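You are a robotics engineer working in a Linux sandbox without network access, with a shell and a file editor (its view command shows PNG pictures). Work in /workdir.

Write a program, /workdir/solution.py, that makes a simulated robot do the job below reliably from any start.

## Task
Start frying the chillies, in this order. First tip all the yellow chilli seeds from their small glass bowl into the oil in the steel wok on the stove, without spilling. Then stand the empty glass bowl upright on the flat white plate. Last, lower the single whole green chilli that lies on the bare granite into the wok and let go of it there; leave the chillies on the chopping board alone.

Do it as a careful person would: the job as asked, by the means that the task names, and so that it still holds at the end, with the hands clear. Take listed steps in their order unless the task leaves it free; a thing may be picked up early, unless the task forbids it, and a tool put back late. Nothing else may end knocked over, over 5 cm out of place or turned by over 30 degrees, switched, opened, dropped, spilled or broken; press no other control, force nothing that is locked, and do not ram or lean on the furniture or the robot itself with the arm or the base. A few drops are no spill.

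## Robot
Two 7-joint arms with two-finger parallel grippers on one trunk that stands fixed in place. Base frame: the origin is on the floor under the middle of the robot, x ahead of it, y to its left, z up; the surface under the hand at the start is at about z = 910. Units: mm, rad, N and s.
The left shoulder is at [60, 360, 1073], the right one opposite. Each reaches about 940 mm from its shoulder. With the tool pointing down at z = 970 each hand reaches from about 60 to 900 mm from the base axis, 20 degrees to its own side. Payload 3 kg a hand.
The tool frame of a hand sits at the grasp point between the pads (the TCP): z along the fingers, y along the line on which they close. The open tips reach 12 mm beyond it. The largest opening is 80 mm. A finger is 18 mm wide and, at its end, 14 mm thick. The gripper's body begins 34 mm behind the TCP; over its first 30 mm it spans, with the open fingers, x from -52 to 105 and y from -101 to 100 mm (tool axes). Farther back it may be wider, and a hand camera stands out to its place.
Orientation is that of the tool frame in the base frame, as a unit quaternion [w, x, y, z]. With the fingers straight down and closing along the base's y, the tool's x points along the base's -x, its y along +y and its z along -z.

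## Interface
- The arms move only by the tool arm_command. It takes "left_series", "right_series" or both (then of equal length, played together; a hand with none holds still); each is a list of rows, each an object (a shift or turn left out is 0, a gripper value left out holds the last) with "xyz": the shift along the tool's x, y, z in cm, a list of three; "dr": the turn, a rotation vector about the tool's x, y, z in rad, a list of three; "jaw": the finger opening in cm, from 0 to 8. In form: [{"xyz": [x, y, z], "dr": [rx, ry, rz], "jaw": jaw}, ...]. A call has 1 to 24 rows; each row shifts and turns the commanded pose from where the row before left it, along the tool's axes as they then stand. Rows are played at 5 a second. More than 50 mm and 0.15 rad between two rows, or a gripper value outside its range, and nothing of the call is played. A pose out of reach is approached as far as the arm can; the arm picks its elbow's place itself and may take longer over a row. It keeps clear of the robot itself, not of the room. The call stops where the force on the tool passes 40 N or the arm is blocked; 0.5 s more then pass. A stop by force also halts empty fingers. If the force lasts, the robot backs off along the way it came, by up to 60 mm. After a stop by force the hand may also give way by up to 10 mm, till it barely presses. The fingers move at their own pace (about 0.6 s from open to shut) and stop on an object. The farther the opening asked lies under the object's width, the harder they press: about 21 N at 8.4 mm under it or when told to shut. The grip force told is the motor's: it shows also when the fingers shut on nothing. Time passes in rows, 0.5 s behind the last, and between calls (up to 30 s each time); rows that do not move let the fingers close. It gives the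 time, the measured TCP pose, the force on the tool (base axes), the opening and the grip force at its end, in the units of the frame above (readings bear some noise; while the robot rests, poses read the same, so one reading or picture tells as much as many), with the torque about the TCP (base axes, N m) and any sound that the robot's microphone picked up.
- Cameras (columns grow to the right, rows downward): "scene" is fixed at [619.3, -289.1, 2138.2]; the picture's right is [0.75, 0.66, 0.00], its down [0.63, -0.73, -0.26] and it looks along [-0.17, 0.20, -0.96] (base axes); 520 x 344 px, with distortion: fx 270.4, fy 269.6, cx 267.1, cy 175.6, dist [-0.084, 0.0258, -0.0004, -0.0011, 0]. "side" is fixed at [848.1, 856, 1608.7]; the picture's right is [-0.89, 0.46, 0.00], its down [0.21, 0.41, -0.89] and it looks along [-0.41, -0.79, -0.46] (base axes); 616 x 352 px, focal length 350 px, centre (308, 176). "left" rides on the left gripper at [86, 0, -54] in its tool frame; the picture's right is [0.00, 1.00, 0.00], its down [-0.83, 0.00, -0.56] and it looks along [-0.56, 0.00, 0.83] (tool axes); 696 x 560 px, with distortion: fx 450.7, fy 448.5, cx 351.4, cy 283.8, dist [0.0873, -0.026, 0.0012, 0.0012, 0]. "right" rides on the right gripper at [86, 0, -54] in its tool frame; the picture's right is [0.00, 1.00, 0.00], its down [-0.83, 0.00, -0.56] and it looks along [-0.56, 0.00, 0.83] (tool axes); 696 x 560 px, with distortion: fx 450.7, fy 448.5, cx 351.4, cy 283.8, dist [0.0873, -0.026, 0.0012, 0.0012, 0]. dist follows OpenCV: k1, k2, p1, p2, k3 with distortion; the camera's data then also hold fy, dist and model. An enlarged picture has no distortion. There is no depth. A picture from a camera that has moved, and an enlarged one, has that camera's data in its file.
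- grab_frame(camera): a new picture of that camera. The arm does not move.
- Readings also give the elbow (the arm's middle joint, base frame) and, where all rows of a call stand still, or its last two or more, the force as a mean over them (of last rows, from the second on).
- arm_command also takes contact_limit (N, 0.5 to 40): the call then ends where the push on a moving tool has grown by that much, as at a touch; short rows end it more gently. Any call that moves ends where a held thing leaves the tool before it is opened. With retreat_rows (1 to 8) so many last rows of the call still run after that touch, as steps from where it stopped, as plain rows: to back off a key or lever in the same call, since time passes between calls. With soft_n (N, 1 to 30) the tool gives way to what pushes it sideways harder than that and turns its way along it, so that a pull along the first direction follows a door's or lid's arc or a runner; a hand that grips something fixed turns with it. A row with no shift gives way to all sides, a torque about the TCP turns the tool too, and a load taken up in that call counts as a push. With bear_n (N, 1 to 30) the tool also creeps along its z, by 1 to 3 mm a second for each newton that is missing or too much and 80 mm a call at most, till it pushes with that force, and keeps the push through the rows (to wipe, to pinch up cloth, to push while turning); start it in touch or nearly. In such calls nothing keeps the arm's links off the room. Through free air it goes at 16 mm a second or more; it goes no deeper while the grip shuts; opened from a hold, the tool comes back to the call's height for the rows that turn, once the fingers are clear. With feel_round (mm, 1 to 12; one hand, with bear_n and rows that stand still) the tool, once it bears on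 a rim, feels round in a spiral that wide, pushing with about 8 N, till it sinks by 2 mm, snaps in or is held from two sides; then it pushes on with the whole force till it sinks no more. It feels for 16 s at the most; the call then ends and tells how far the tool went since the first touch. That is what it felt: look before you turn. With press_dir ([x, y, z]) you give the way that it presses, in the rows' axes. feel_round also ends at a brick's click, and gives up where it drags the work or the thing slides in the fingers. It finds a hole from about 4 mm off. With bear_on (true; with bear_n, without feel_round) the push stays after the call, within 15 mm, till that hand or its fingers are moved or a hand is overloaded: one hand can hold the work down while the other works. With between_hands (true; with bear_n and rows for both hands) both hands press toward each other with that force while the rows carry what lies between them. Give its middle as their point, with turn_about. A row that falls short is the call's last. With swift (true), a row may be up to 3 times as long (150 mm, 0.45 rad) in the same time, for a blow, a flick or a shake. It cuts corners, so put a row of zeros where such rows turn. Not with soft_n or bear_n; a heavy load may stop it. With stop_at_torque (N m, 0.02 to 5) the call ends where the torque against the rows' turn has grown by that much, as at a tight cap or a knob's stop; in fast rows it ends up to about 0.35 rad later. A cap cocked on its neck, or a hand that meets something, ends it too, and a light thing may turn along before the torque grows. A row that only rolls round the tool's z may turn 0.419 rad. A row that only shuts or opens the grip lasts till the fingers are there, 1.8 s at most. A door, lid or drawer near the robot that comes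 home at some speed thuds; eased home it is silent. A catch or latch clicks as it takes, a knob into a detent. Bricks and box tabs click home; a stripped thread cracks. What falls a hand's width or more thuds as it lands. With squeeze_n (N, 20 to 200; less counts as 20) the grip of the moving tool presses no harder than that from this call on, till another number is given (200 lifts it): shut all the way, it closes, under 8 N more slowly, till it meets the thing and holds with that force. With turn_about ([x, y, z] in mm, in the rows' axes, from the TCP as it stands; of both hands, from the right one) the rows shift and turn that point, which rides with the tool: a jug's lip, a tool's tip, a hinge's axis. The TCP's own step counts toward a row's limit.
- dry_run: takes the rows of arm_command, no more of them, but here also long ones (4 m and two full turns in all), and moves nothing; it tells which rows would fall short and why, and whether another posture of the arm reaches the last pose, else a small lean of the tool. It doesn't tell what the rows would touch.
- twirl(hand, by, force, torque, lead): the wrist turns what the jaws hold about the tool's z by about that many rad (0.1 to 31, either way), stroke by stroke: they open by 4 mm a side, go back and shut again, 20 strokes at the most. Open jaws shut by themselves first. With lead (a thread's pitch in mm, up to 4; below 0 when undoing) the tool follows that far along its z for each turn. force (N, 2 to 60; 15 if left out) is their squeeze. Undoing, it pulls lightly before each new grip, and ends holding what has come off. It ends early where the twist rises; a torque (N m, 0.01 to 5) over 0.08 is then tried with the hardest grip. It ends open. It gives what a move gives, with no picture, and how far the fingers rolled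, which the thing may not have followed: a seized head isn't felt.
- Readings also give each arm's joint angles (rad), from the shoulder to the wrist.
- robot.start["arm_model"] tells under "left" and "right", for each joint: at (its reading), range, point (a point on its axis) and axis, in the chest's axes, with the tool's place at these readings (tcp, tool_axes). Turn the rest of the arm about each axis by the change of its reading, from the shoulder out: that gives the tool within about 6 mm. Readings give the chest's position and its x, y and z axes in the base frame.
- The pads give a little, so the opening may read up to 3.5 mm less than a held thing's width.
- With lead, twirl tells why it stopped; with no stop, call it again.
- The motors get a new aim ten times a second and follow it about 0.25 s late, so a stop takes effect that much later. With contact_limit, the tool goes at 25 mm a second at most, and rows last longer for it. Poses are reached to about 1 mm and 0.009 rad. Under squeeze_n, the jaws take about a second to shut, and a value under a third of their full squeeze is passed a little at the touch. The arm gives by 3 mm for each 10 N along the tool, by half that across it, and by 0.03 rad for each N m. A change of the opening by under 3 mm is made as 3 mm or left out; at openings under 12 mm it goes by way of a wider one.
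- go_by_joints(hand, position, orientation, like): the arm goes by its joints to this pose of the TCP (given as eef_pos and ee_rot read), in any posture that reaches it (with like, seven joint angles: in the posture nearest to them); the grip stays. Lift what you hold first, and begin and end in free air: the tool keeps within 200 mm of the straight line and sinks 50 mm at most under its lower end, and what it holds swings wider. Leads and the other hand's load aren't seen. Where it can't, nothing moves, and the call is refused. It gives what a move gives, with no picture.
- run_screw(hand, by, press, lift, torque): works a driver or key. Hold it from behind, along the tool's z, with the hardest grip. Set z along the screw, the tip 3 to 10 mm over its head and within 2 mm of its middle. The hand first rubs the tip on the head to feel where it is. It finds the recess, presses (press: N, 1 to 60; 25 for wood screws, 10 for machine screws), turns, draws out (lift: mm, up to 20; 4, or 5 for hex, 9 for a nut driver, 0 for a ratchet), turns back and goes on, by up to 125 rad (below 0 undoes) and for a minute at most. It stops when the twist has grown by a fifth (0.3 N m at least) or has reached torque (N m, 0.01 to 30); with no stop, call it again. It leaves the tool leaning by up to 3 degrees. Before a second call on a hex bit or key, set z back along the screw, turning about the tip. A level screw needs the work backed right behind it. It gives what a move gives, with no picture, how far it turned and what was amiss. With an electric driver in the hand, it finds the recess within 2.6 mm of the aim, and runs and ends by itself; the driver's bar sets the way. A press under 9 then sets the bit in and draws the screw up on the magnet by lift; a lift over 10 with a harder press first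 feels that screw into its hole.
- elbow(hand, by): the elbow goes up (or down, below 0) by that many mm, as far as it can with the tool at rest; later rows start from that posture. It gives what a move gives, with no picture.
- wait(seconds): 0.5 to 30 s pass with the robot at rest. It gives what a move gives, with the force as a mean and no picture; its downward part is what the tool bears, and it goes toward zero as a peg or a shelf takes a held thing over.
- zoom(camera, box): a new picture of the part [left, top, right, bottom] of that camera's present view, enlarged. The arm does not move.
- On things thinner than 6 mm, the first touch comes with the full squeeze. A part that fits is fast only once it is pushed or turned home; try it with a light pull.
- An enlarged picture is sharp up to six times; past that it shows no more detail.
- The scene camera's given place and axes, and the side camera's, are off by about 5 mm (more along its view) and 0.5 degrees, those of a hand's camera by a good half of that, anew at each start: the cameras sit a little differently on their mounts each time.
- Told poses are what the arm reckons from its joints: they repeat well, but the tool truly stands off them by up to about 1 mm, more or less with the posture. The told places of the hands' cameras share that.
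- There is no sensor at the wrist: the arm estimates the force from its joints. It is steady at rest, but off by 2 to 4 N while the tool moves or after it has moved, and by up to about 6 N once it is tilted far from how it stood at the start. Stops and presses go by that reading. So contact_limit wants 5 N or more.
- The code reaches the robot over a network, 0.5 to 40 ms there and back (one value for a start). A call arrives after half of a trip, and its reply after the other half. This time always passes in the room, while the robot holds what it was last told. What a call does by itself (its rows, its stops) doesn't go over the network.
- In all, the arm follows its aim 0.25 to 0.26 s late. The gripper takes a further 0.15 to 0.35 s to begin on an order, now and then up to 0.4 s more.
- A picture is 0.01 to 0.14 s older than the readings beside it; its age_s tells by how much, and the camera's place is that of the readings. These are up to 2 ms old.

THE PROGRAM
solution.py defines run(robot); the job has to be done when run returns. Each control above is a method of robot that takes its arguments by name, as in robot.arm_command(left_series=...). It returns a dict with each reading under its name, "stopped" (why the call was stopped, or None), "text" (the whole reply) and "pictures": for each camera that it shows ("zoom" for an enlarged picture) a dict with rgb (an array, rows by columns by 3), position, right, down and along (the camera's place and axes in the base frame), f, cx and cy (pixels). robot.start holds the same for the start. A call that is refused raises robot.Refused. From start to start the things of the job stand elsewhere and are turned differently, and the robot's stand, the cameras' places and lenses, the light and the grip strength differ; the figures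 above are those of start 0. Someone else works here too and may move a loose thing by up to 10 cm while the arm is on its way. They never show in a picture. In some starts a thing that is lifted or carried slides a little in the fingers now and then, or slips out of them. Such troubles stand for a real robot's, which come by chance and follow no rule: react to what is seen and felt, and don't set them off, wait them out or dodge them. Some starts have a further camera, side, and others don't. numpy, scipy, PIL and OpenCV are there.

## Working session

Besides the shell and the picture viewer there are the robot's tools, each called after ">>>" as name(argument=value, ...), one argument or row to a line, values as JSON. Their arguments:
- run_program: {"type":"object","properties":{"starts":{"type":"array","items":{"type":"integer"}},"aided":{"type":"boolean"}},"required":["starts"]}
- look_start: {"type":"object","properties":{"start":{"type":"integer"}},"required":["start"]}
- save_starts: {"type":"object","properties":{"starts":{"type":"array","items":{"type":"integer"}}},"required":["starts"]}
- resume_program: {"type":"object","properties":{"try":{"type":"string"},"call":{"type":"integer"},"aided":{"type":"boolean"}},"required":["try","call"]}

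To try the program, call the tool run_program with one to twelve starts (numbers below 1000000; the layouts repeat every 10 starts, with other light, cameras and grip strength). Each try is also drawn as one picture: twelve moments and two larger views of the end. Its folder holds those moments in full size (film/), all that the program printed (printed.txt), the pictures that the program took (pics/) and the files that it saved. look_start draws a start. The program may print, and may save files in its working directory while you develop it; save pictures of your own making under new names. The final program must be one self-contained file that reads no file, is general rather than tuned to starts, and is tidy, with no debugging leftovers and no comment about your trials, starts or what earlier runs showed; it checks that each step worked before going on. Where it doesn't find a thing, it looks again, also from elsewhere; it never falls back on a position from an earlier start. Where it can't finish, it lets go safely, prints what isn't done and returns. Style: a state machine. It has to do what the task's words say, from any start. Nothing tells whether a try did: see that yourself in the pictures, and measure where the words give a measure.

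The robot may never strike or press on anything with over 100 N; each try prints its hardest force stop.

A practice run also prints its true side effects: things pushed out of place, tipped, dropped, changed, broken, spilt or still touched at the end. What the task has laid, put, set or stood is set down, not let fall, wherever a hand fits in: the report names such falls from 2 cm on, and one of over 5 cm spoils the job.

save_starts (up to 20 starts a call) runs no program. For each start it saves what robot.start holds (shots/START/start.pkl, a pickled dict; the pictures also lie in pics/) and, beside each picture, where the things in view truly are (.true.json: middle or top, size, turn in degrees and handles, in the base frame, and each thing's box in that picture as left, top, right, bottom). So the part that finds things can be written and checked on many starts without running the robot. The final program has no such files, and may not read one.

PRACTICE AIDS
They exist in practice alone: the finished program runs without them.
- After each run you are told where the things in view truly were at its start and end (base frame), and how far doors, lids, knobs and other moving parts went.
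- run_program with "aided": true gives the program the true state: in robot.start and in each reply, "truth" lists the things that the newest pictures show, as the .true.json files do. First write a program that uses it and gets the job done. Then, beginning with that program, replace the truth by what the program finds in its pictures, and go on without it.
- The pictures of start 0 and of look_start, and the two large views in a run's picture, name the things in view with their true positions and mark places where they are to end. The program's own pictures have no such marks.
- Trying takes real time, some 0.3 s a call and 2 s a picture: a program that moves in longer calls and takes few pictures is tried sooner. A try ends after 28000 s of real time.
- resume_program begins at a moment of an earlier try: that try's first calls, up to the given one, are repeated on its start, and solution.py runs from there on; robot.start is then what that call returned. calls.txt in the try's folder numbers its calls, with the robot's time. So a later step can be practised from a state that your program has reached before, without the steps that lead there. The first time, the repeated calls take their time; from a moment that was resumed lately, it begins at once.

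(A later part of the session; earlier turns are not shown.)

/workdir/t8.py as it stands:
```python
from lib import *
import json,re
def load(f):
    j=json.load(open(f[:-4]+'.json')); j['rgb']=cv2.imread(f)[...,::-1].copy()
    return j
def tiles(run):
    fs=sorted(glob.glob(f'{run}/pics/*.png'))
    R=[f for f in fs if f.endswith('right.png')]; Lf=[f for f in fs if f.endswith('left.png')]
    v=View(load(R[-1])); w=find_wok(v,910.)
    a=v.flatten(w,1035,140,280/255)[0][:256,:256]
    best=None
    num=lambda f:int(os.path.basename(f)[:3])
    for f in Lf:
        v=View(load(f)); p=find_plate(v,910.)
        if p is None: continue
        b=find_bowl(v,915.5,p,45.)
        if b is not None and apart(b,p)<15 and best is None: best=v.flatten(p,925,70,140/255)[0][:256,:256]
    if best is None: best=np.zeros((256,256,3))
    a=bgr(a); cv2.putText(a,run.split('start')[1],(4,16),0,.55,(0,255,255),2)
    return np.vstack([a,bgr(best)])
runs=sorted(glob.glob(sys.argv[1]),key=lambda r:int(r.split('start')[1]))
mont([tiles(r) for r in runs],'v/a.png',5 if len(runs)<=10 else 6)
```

>>> run_program(
  starts=[5100,6211,7322,8433,9544,10655,11766,12877,13988,15099,16202,17315],
  aided=false,
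)

```text
start 5100: the program ran to its end; ended at 241 s after 104 calls; force stops 0; side effects: none; picture: runs/025_start5100/film.png
truly, at the start (base frame, mm): chilli seed bowl middle [531.0, 147.0, 929.0], turned -128.0 degrees; steel kadai middle [622.0, -210.0, 1076.0], turned -89.0 degrees; serving plate middle [427.0, 370.0, 920.0], turned 91.0 degrees; chilli middle [391.0, 106.0, 920.0], turned -5.0 degrees; steel skimmer middle [558.0, -265.0, 1103.0], turned -142.0 degrees
truly, at the end (base frame, mm): chilli seed bowl middle [426.0, 369.0, 935.0], turned 52.0 degrees; steel kadai middle [622.0, -210.0, 1076.0], turned -89.0 degrees; serving plate middle [427.0, 370.0, 920.0], turned 91.0 degrees; chilli middle [602.0, -172.0, 1045.0], turned 141.0 degrees; steel skimmer middle [558.0, -265.0, 1103.0], turned -142.0 degrees; igniter button middle [490.0, -157.0, 951.0], slid to -0.0 (shut 0.0, open 6.0); front left burner knob middle [472.0, -222.0, 954.0], turned to 0.0 degrees (shut 0.0, open 170.0); pan support middle [622.0, -210.0, 1012.0], turned -43.0 degrees; back left burner knob middle [472.0, -355.0, 954.0], turned to 0.0 degrees (shut 0.0, open 170.0)
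truly, parts that move: front left burner knob turns from 0 (shut) to 170 (open) degrees: 0 at the start, 0 to 0 on the way, 0 at the end; igniter button slides from 0 (shut) to 6 (open) mm: -0 at the start, -0 to -0 on the way, -0 at the end; top drawer unit drawer slides from 0 (shut) to 475 (open) mm: 0 at the start, 0 to 0 on the way, 0 at the end; back left burner knob turns from 0 (shut) to 170 (open) degrees: 0 at the start, 0 to 0 on the way, 0 at the end; back right burner knob turns from 0 (shut) to 170 (open) degrees: 0 at the start, 0 to 0 on the way, 0 at the end; second drawer unit drawer slides from 0 (shut) to 475 (open) mm: 0 at the start, 0 to 0 on the way, 0 at the end
All done.

start 6211: the program ran to its end; ended at 241 s after 105 calls; force stops 0; side effects: none; picture: runs/025_start6211/film.png
truly, at the start (base frame, mm): chilli seed bowl middle [742.0, 58.0, 929.0], turned 90.0 degrees; steel kadai middle [622.0, -210.0, 1076.0], turned -89.0 degrees; serving plate middle [475.0, 362.0, 920.0], turned -158.0 degrees; chilli middle [409.0, 152.0, 920.0], turned 103.0 degrees; steel skimmer middle [558.0, -265.0, 1103.0], turned -142.0 degrees
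truly, at the end (base frame, mm): chilli seed bowl middle [476.0, 362.0, 935.0], turned 145.0 degrees; steel kadai middle [622.0, -210.0, 1076.0], turned -89.0 degrees; serving plate middle [475.0, 362.0, 920.0], turned -158.0 degrees; chilli middle [653.0, -187.0, 1041.0], turned -4.0 degrees; steel skimmer middle [558.0, -265.0, 1103.0], turned -142.0 degrees; igniter button middle [490.0, -157.0, 951.0], slid to -0.0 (shut 0.0, open 6.0); pan support middle [622.0, -210.0, 1012.0], turned -43.0 degrees; front left burner knob middle [472.0, -222.0, 954.0], turned to 0.0 degrees (shut 0.0, open 170.0); back left burner knob middle [472.0, -355.0, 954.0], turned to 0.0 degrees (shut 0.0, open 170.0)
truly, parts that move: front left burner knob turns from 0 (shut) to 170 (open) degrees: 0 at the start, 0 to 0 on the way, 0 at the end; igniter button slides from 0 (shut) to 6 (open) mm: -0 at the start, -0 to -0 on the way, -0 at the end; back left burner knob turns from 0 (shut) to 170 (open) degrees: 0 at the start, 0 to 0 on the way, 0 at the end; back right burner knob turns from 0 (shut) to 170 (open) degrees: 0 at the start, 0 to 0 on the way, 0 at the end; top drawer unit drawer slides from 0 (shut) to 475 (open) mm: 0 at the start, 0 to 0 on the way, 0 at the end; second drawer unit drawer slides from 0 (shut) to 475 (open) mm: 0 at the start, 0 to 0 on the way, 0 at the end
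All done.

start 7322: the program ran to its end; ended at 252 s after 105 calls; force stops 0; side effects: none; picture: runs/025_start7322/film.png
truly, at the start (base frame, mm): chilli seed bowl middle [678.0, 162.0, 929.0], turned 43.0 degrees; steel kadai middle [672.0, -210.0, 1076.0], turned -89.0 degrees; serving plate middle [449.0, 485.0, 920.0], turned -22.0 degrees; chilli middle [365.0, 266.0, 920.0], turned -72.0 degrees; steel skimmer middle [608.0, -265.0, 1103.0], turned -142.0 degrees; pan support middle [672.0, -210.0, 1012.0], turned -43.0 degrees; front left burner knob middle [522.0, -222.0, 954.0], turned to 0.0 degrees (shut 0.0, open 170.0); igniter button middle [540.0, -157.0, 951.0], slid to -0.0 (shut 0.0, open 6.0)
truly, at the end (base frame, mm): chilli seed bowl middle [452.0, 485.0, 935.0], turned -121.0 degrees; steel kadai middle [672.0, -210.0, 1076.0], turned -89.0 degrees; serving plate middle [449.0, 485.0, 920.0], turned -22.0 degrees; chilli middle [703.0, -221.0, 1044.0], turned -33.0 degrees; igniter button middle [540.0, -157.0, 951.0], slid to -0.0 (shut 0.0, open 6.0); steel skimmer middle [607.0, -266.0, 1103.0], turned -142.0 degrees; front left burner knob middle [522.0, -222.0, 954.0], turned to 0.0 degrees (shut 0.0, open 170.0); pan support middle [672.0, -210.0, 1012.0], turned -43.0 degrees
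truly, parts that move: front left burner knob turns from 0 (shut) to 170 (open) degrees: 0 at the start, 0 to 0 on the way, 0 at the end; igniter button slides from 0 (shut) to 6 (open) mm: -0 at the start, -0 to -0 on the way, -0 at the end; top drawer unit drawer slides from 0 (shut) to 475 (open) mm: 0 at the start, 0 to 0 on the way, 0 at the end; back left burner knob turns from 0 (shut) to 170 (open) degrees: 0 at the start, 0 to 0 on the way, 0 at the end; back right burner knob turns from 0 (shut) to 170 (open) degrees: 0 at the start, 0 to 0 on the way, 0 at the end; second drawer unit drawer slides from 0 (shut) to 475 (open) mm: 0 at the start, 0 to 0 on the way, 0 at the end
All done.

start 8433: the program ran to its end; ended at 249 s after 103 calls; force stops 0; side effects: none; picture: runs/025_start8433/film.png
truly, at the start (base frame, mm): chilli seed bowl middle [801.0, 54.0, 929.0], turned -63.0 degrees; steel kadai middle [622.0, -210.0, 1076.0], turned -89.0 degrees; serving plate middle [366.0, 382.0, 920.0], turned -2.0 degrees; chilli middle [402.0, 198.0, 920.0], turned 63.0 degrees
truly, at the end (base frame, mm): chilli seed bowl middle [365.0, 380.0, 935.0], turned 156.0 degrees; steel kadai middle [622.0, -210.0, 1076.0], turned -89.0 degrees; serving plate middle [366.0, 382.0, 920.0], turned -2.0 degrees; chilli middle [597.0, -176.0, 1046.0], turned 137.0 degrees; steel skimmer middle [557.0, -265.0, 1103.0], turned -142.0 degrees; igniter button middle [490.0, -157.0, 951.0], slid to -0.0 (shut 0.0, open 6.0); front left burner knob middle [472.0, -222.0, 954.0], turned to 0.0 degrees (shut 0.0, open 170.0); pan support middle [622.0, -210.0, 1012.0], turned -43.0 degrees; back left burner knob middle [472.0, -355.0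, 954.0], turned to 0.0 degrees (shut 0.0, open 170.0)
truly, parts that move: front left burner knob turns from 0 (shut) to 170 (open) degrees: 0 at the start, 0 to 0 on the way, 0 at the end; igniter button slides from 0 (shut) to 6 (open) mm: -0 at the start, -0 to -0 on the way, -0 at the end; back left burner knob turns from 0 (shut) to 170 (open) degrees: 0 at the start, 0 to 0 on the way, 0 at the end; back right burner knob turns from 0 (shut) to 170 (open) degrees: 0 at the start, 0 to 0 on the way, 0 at the end; top drawer unit drawer slides from 0 (shut) to 475 (open) mm: 0 at the start, 0 to 0 on the way, 0 at the end; second drawer unit drawer slides from 0 (shut) to 475 (open) mm: 0 at the start, 0 to 0 on the way, 0 at the end
All done.

start 9544: the program ran to its end; ended at 247 s after 104 calls; force stops 0; side effects: none; picture: runs/025_start9544/film.png
truly, at the start (base frame, mm): chilli seed bowl middle [518.0, 190.0, 929.0], turned 104.0 degrees; steel kadai middle [622.0, -210.0, 1076.0], turned -89.0 degrees; serving plate middle [349.0, 431.0, 920.0], turned 94.0 degrees; chilli middle [345.0, 62.0, 920.0], turned -7.0 degrees; steel skimmer middle [558.0, -265.0, 1103.0], turned -142.0 degrees; pan support middle [622.0, -210.0, 1012.0], turned -43.0 degrees; front left burner knob middle [472.0, -222.0, 954.0], turned to 0.0 degrees (shut 0.0, open 170.0); igniter button middle [490.0, -157.0, 951.0], slid to -0.0 (shut 0.0, open 6.0)
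truly, at the end (base frame, mm): chilli seed bowl middle [350.0, 433.0, 935.0], turned -62.0 degrees; steel kadai middle [622.0, -210.0, 1076.0], turned -89.0 degrees; serving plate middle [349.0, 431.0, 920.0], turned 93.0 degrees; chilli middle [598.0, -177.0, 1046.0], turned 135.0 degrees; steel skimmer middle [558.0, -265.0, 1103.0], turned -142.0 degrees; igniter button middle [490.0, -157.0, 951.0], slid to -0.0 (shut 0.0, open 6.0); front left burner knob middle [472.0, -222.0, 954.0], turned to 0.0 degrees (shut 0.0, open 170.0); pan support middle [622.0, -210.0, 1012.0], turned -43.0 degrees; back left burner knob middle [472.0, -355.0, 954.0], turned to 0.0 degrees (shut 0.0, open 170.0)
truly, parts that move: front left burner knob turns from 0 (shut) to 170 (open) degrees: 0 at the start, 0 to 0 on the way, 0 at the end; igniter button slides from 0 (shut) to 6 (open) mm: -0 at the start, -0 to -0 on the way, -0 at the end; top drawer unit drawer slides from 0 (shut) to 475 (open) mm: 0 at the start, 0 to 0 on the way, 0 at the end; second drawer unit drawer slides from 0 (shut) to 475 (open) mm: 0 at the start, 0 to 0 on the way, 0 at the end; back left burner knob turns from 0 (shut) to 170 (open) degrees: 0 at the start, 0 to 0 on the way, 0 at the end; back right burner knob turns from 0 (shut) to 170 (open) degrees: 0 at the start, 0 to 0 on the way, 0 at the end
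All done.

start 10655: the program ran to its end; ended at 242 s after 105 calls; force stops 0; side effects: none; picture: runs/025_start10655/film.png
truly, at the start (base frame, mm): chilli seed bowl middle [529.0, 128.0, 929.0], turned -65.0 degrees; steel kadai middle [622.0, -160.0, 1076.0], turned -89.0 degrees; serving plate middle [372.0, 390.0, 920.0], turned 76.0 degrees; chilli middle [303.0, 148.0, 920.0], turned 112.0 degrees; steel skimmer middle [558.0, -215.0, 1103.0], turned -142.0 degrees; pan support middle [622.0, -160.0, 1012.0], turned -43.0 degrees; front left burner knob middle [472.0, -172.0, 954.0], turned to 0.0 degrees (shut 0.0, open 170.0); igniter button middle [490.0, -107.0, 951.0], slid to -0.0 (shut 0.0, open 6.0); back left burner knob middle [472.0, -305.0, 954.0], turned to 0.0 degrees (shut 0.0, open 170.0)
truly, at the end (base frame, mm): chilli seed bowl middle [371.0, 390.0, 935.0], turned 115.0 degrees; steel kadai middle [622.0, -160.0, 1076.0], turned -89.0 degrees; serving plate middle [372.0, 390.0, 920.0], turned 76.0 degrees; chilli middle [662.0, -178.0, 1045.0], turned -41.0 degrees; steel skimmer middle [557.0, -215.0, 1103.0], turned -142.0 degrees; igniter button middle [490.0, -107.0, 951.0], slid to -0.0 (shut 0.0, open 6.0); pan support middle [622.0, -160.0, 1012.0], turned -43.0 degrees; front left burner knob middle [472.0, -172.0, 954.0], turned to 0.0 degrees (shut 0.0, open 170.0); back left burner knob middle [472.0, -305.0, 954.0], turned to 0.0 degrees (shut 0.0, open 170.0)
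truly, parts that move: front left burner knob turns from 0 (shut) to 170 (open) degrees: 0 at the start, 0 to 0 on the way, 0 at the end; igniter button slides from 0 (shut) to 6 (open) mm: -0 at the start, -0 to -0 on the way, -0 at the end; back left burner knob turns from 0 (shut) to 170 (open) degrees: 0 at the start, 0 to 0 on the way, 0 at the end; top drawer unit drawer slides from 0 (shut) to 475 (open) mm: 0 at the start, 0 to 0 on the way, 0 at the end; second drawer unit drawer slides from 0 (shut) to 475 (open) mm: 0 at the start, 0 to 0 on the way, 0 at the end; back right burner knob turns from 0 (shut) to 170 (open) degrees: 0 at the start, 0 to 0 on the way, 0 at the end
All done.

start 11766: the program ran to its end; ended at 242 s after 103 calls; force stops 0; side effects: none; picture: runs/025_start11766/film.png
truly, at the start (base frame, mm): chilli seed bowl middle [678.0, 77.0, 929.0], turned 14.0 degrees; steel kadai middle [622.0, -160.0, 1076.0], turned -89.0 degrees; serving plate middle [472.0, 420.0, 920.0], turned -180.0 degrees; chilli middle [396.0, 164.0, 920.0], turned 172.0 degrees
truly, at the end (base frame, mm): chilli seed bowl middle [470.0, 420.0, 935.0], turned -76.0 degrees; steel kadai middle [622.0, -160.0, 1076.0], turned -89.0 degrees; serving plate middle [472.0, 420.0, 920.0], turned -180.0 degrees; chilli middle [668.0, -170.0, 1043.0], turned -49.0 degrees; steel skimmer middle [558.0, -215.0, 1103.0], turned -142.0 degrees; igniter button middle [490.0, -107.0, 951.0], slid to -0.0 (shut 0.0, open 6.0); large burner head middle [622.0, -160.0, 1008.0], turned -15.0 degrees; pan support middle [622.0, -160.0, 1012.0], turned -43.0 degrees; front left burner knob middle [472.0, -172.0, 954.0], turned to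 0.0 degrees (shut 0.0, open 170.0); back left burner knob middle [472.0, -305.0, 954.0], turned to 0.0 degrees (shut 0.0, open 170.0)
truly, parts that move: front left burner knob turns from 0 (shut) to 170 (open) degrees: 0 at the start, 0 to 0 on the way, 0 at the end; igniter button slides from 0 (shut) to 6 (open) mm: -0 at the start, -0 to -0 on the way, -0 at the end; back left burner knob turns from 0 (shut) to 170 (open) degrees: 0 at the start, 0 to 0 on the way, 0 at the end; back right burner knob turns from 0 (shut) to 170 (open) degrees: 0 at the start, 0 to 0 on the way, 0 at the end; top drawer unit drawer slides from 0 (shut) to 475 (open) mm: 0 at the start, 0 to 0 on the way, 0 at the end; second drawer unit drawer slides from 0 (shut) to 475 (open) mm: 0 at the start, 0 to 0 on the way, 0 at the end
All done.

start 12877: the program ran to its end; ended at 232 s after 102 calls; force stops 0; side effects: none; picture: runs/025_start12877/film.png
truly, at the start (base frame, mm): chilli seed bowl middle [629.0, 88.0, 929.0], turned -49.0 degrees; steel kadai middle [622.0, -210.0, 1076.0], turned -89.0 degrees; serving plate middle [378.0, 446.0, 920.0], turned 103.0 degrees; chilli middle [290.0, 158.0, 920.0], turned 75.0 degrees; steel skimmer middle [558.0, -265.0, 1103.0], turned -142.0 degrees
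truly, at the end (base frame, mm): chilli seed bowl middle [376.0, 447.0, 935.0], turned -91.0 degrees; steel kadai middle [622.0, -210.0, 1076.0], turned -89.0 degrees; serving plate middle [378.0, 446.0, 920.0], turned 103.0 degrees; chilli middle [663.0, -200.0, 1041.0], turned -24.0 degrees; steel skimmer middle [558.0, -266.0, 1103.0], turned -142.0 degrees; igniter button middle [490.0, -157.0, 951.0], slid to -0.0 (shut 0.0, open 6.0); pan support middle [622.0, -210.0, 1012.0], turned -43.0 degrees; front left burner knob middle [472.0, -222.0, 954.0], turned to 0.0 degrees (shut 0.0, open 170.0); back left burner knob middle [472.0, -355.0, 954.0], turned to 0.0 degrees (shut 0.0, open 170.0)
truly, parts that move: front left burner knob turns from 0 (shut) to 170 (open) degrees: 0 at the start, 0 to 0 on the way, 0 at the end; igniter button slides from 0 (shut) to 6 (open) mm: -0 at the start, -0 to -0 on the way, -0 at the end; back left burner knob turns from 0 (shut) to 170 (open) degrees: 0 at the start, 0 to 0 on the way, 0 at the end; top drawer unit drawer slides from 0 (shut) to 475 (open) mm: 0 at the start, 0 to 0 on the way, 0 at the end; back right burner knob turns from 0 (shut) to 170 (open) degrees: 0 at the start, 0 to 0 on the way, 0 at the end; second drawer unit drawer slides from 0 (shut) to 475 (open) mm: 0 at the start, 0 to 0 on the way, 0 at the end
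All done.

start 13988: the program ran to its end; ended at 240 s after 103 calls; force stops 0; side effects: none; picture: runs/025_start13988/film.png
truly, at the start (base frame, mm): chilli seed bowl middle [626.0, 64.0, 929.0], turned -139.0 degrees; steel kadai middle [672.0, -160.0, 1076.0], turned -89.0 degrees; serving plate middle [494.0, 396.0, 920.0], turned -139.0 degrees; chilli middle [486.0, 137.0, 920.0], turned 139.0 degrees; steel skimmer middle [608.0, -215.0, 1103.0], turned -142.0 degrees; pan support middle [672.0, -160.0, 1012.0], turned -43.0 degrees; front left burner knob middle [522.0, -172.0, 954.0], turned to 0.0 degrees (shut 0.0, open 170.0); igniter button middle [540.0, -107.0, 951.0], slid to -0.0 (shut 0.0, open 6.0); back left burner knob middle [522.0, -305.0, 954.0], turned to 0.0 degrees (shut 0.0, open 170.0)
truly, at the end (base frame, mm): chilli seed bowl middle [492.0, 396.0, 935.0], turned 130.0 degrees; steel kadai middle [672.0, -160.0, 1076.0], turned -89.0 degrees; serving plate middle [494.0, 396.0, 920.0], turned -139.0 degrees; chilli middle [712.0, -153.0, 1040.0], turned -20.0 degrees; steel skimmer middle [607.0, -215.0, 1103.0], turned -142.0 degrees; igniter button middle [540.0, -107.0, 951.0], slid to -0.0 (shut 0.0, open 6.0); front left burner knob middle [522.0, -172.0, 954.0], turned to 0.0 degrees (shut 0.0, open 170.0); pan support middle [672.0, -160.0, 1012.0], turned -43.0 degrees; back left burner knob middle [522.0, -305.0, 954.0], turned to 0.0 degrees (shut 0.0, open 170.0)
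truly, parts that move: front left burner knob turns from 0 (shut) to 170 (open) degrees: 0 at the start, 0 to 0 on the way, 0 at the end; igniter button slides from 0 (shut) to 6 (open) mm: -0 at the start, -0 to -0 on the way, -0 at the end; back left burner knob turns from 0 (shut) to 170 (open) degrees: 0 at the start, 0 to 0 on the way, 0 at the end; top drawer unit drawer slides from 0 (shut) to 475 (open) mm: 0 at the start, 0 to 0 on the way, 0 at the end; back right burner knob turns from 0 (shut) to 170 (open) degrees: 0 at the start, 0 to 0 on the way, 0 at the end; second drawer unit drawer slides from 0 (shut) to 475 (open) mm: 0 at the start, 0 to 0 on the way, 0 at the end
All done.

start 15099: the program ran to its end; ended at 235 s after 102 calls; force stops 0; side effects: none; picture: runs/025_start15099/film.png
truly, at the start (base frame, mm): chilli seed bowl middle [693.0, 56.0, 929.0], turned 167.0 degrees; steel kadai middle [622.0, -160.0, 1076.0], turned -89.0 degrees; serving plate middle [428.0, 372.0, 920.0], turned 125.0 degrees; chilli middle [492.0, 136.0, 920.0], turned -87.0 degrees; steel skimmer middle [558.0, -215.0, 1103.0], turned -142.0 degrees; large burner head middle [622.0, -160.0, 1008.0], turned -15.0 degrees; pan support middle [622.0, -160.0, 1012.0], turned -43.0 degrees; front left burner knob middle [472.0, -172.0, 954.0], turned to 0.0 degrees (shut 0.0, open 170.0); igniter button middle [490.0, -107.0, 951.0], slid to -0.0 (shut 0.0, open 6.0)
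truly, at the end (base frame, mm): chilli seed bowl middle [429.0, 369.0, 935.0], turned 76.0 degrees; steel kadai middle [622.0, -160.0, 1076.0], turned -89.0 degrees; serving plate middle [428.0, 372.0, 920.0], turned 125.0 degrees; chilli middle [603.0, -128.0, 1044.0], turned 138.0 degrees; steel skimmer middle [557.0, -215.0, 1103.0], turned -142.0 degrees; igniter button middle [490.0, -107.0, 951.0], slid to -0.0 (shut 0.0, open 6.0); large burner head middle [622.0, -160.0, 1008.0], turned -15.0 degrees; pan support middle [622.0, -160.0, 1012.0], turned -43.0 degrees; front left burner knob middle [472.0, -172.0, 954.0], turned to 0.0 degrees (shut 0.0, open 170.0); back left burner knob middle [472.0, -305.0, 954.0], turned to 0.0 degrees (shut 0.0, open 170.0)
truly, parts that move: front left burner knob turns from 0 (shut) to 170 (open) degrees: 0 at the start, 0 to 0 on the way, 0 at the end; igniter button slides from 0 (shut) to 6 (open) mm: -0 at the start, -0 to -0 on the way, -0 at the end; back left burner knob turns from 0 (shut) to 170 (open) degrees: 0 at the start, 0 to 0 on the way, 0 at the end; back right burner knob turns from 0 (shut) to 170 (open) degrees: 0 at the start, 0 to 0 on the way, 0 at the end; top drawer unit drawer slides from 0 (shut) to 475 (open) mm: 0 at the start, 0 to 0 on the way, 0 at the end; second drawer unit drawer slides from 0 (shut) to 475 (open) mm: 0 at the start, 0 to 0 on the way, 0 at the end
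All done.

start 16202: the program ran to its end; ended at 244 s after 104 calls; force stops 0; side effects: none; picture: runs/025_start16202/film.png
truly, at the start (base frame, mm): chilli seed bowl middle [678.0, 162.0, 929.0], turned 43.0 degrees; steel kadai middle [672.0, -210.0, 1076.0], turned -89.0 degrees; serving plate middle [449.0, 485.0, 920.0], turned -22.0 degrees; chilli middle [365.0, 266.0, 920.0], turned -72.0 degrees; steel skimmer middle [608.0, -265.0, 1103.0], turned -142.0 degrees; front left burner knob middle [522.0, -222.0, 954.0], turned to 0.0 degrees (shut 0.0, open 170.0); large burner head middle [672.0, -210.0, 1008.0], turned -15.0 degrees; pan support middle [672.0, -210.0, 1012.0], turned -43.0 degrees; igniter button middle [540.0, -157.0, 951.0], slid to -0.0 (shut 0.0, open 6.0)
truly, at the end (base frame, mm): chilli seed bowl middle [449.0, 485.0, 935.0], turned -121.0 degrees; steel kadai middle [672.0, -210.0, 1076.0], turned -89.0 degrees; serving plate middle [449.0, 485.0, 920.0], turned -22.0 degrees; chilli middle [709.0, -209.0, 1050.0], turned 166.0 degrees; igniter button middle [540.0, -157.0, 951.0], slid to -0.0 (shut 0.0, open 6.0); steel skimmer middle [607.0, -265.0, 1103.0], turned -142.0 degrees; front left burner knob middle [522.0, -222.0, 954.0], turned to 0.0 degrees (shut 0.0, open 170.0); large burner head middle [672.0, -210.0, 1008.0], turned -15.0 degrees; pan support middle [672.0, -210.0, 1012.0], turned -43.0 degrees
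truly, parts that move: front left burner knob turns from 0 (shut) to 170 (open) degrees: 0 at the start, 0 to 0 on the way, 0 at the end; igniter button slides from 0 (shut) to 6 (open) mm: -0 at the start, -0 to -0 on the way, -0 at the end; top drawer unit drawer slides from 0 (shut) to 475 (open) mm: 0 at the start, 0 to 0 on the way, 0 at the end; back left burner knob turns from 0 (shut) to 170 (open) degrees: 0 at the start, 0 to 0 on the way, 0 at the end; back right burner knob turns from 0 (shut) to 170 (open) degrees: 0 at the start, 0 to 0 on the way, 0 at the end; second drawer unit drawer slides from 0 (shut) to 475 (open) mm: 0 at the start, 0 to 0 on the way, 0 at the end
All done.

start 17315: the program ran to its end; ended at 241 s after 104 calls; force stops 0; side effects: none; picture: runs/025_start17315/film.png
truly, at the start (base frame, mm): chilli seed bowl middle [529.0, 128.0, 929.0], turned -65.0 degrees; steel kadai middle [622.0, -160.0, 1076.0], turned -89.0 degrees; serving plate middle [372.0, 390.0, 920.0], turned 76.0 degrees; chilli middle [303.0, 148.0, 920.0], turned 112.0 degrees
truly, at the end (base frame, mm): chilli seed bowl middle [374.0, 391.0, 935.0], turned 115.0 degrees; steel kadai middle [622.0, -160.0, 1076.0], turned -89.0 degrees; serving plate middle [372.0, 390.0, 920.0], turned 76.0 degrees; chilli middle [669.0, -167.0, 1043.0], turned -42.0 degrees; steel skimmer middle [557.0, -215.0, 1103.0], turned -142.0 degrees; igniter button middle [490.0, -107.0, 951.0], slid to -0.0 (shut 0.0, open 6.0); pan support middle [622.0, -160.0, 1012.0], turned -43.0 degrees; front left burner knob middle [472.0, -172.0, 954.0], turned to 0.0 degrees (shut 0.0, open 170.0); back left burner knob middle [472.0, -305.0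, 954.0], turned to 0.0 degrees (shut 0.0, open 170.0)
truly, parts that move: front left burner knob turns from 0 (shut) to 170 (open) degrees: 0 at the start, 0 to 0 on the way, 0 at the end; igniter button slides from 0 (shut) to 6 (open) mm: -0 at the start, -0 to -0 on the way, -0 at the end; back left burner knob turns from 0 (shut) to 170 (open) degrees: 0 at the start, 0 to 0 on the way, 0 at the end; top drawer unit drawer slides from 0 (shut) to 475 (open) mm: 0 at the start, 0 to 0 on the way, 0 at the end; second drawer unit drawer slides from 0 (shut) to 475 (open) mm: 0 at the start, 0 to 0 on the way, 0 at the end; back right burner knob turns from 0 (shut) to 170 (open) degrees: 0 at the start, 0 to 0 on the way, 0 at the end
All done.
```

```bash
cd /workdir && python3 t8.py 'runs/025_*' && python3 -c "
import cv2; a=cv2.imread('v/a.png'); cv2.imwrite('v/a.png',cv2.resize(a,None,fx=.8,fy=.8,interpolation=cv2.INTER_AREA))"; md5sum solution.py runs/025_start17315/solution.py; tail -3 solution.py; cat runs/025_*/printed.txt | sort | uniq -c
```

```text
29ab5c3036388063acda49572fffb7dc  solution.py
29ab5c3036388063acda49572fffb7dc  runs/025_start17315/solution.py

def run(robot):
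    Job(robot).run()
     12 All done.
```

View /workdir/v/a.png

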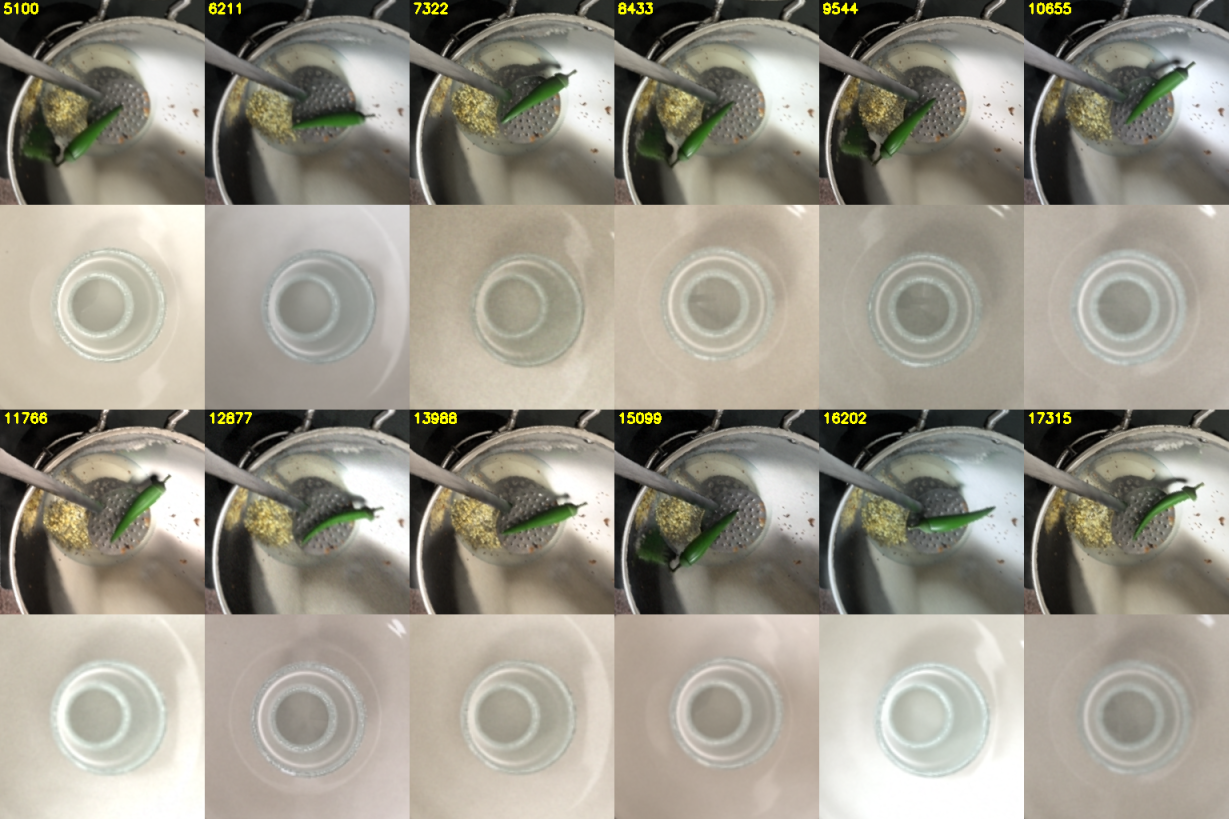

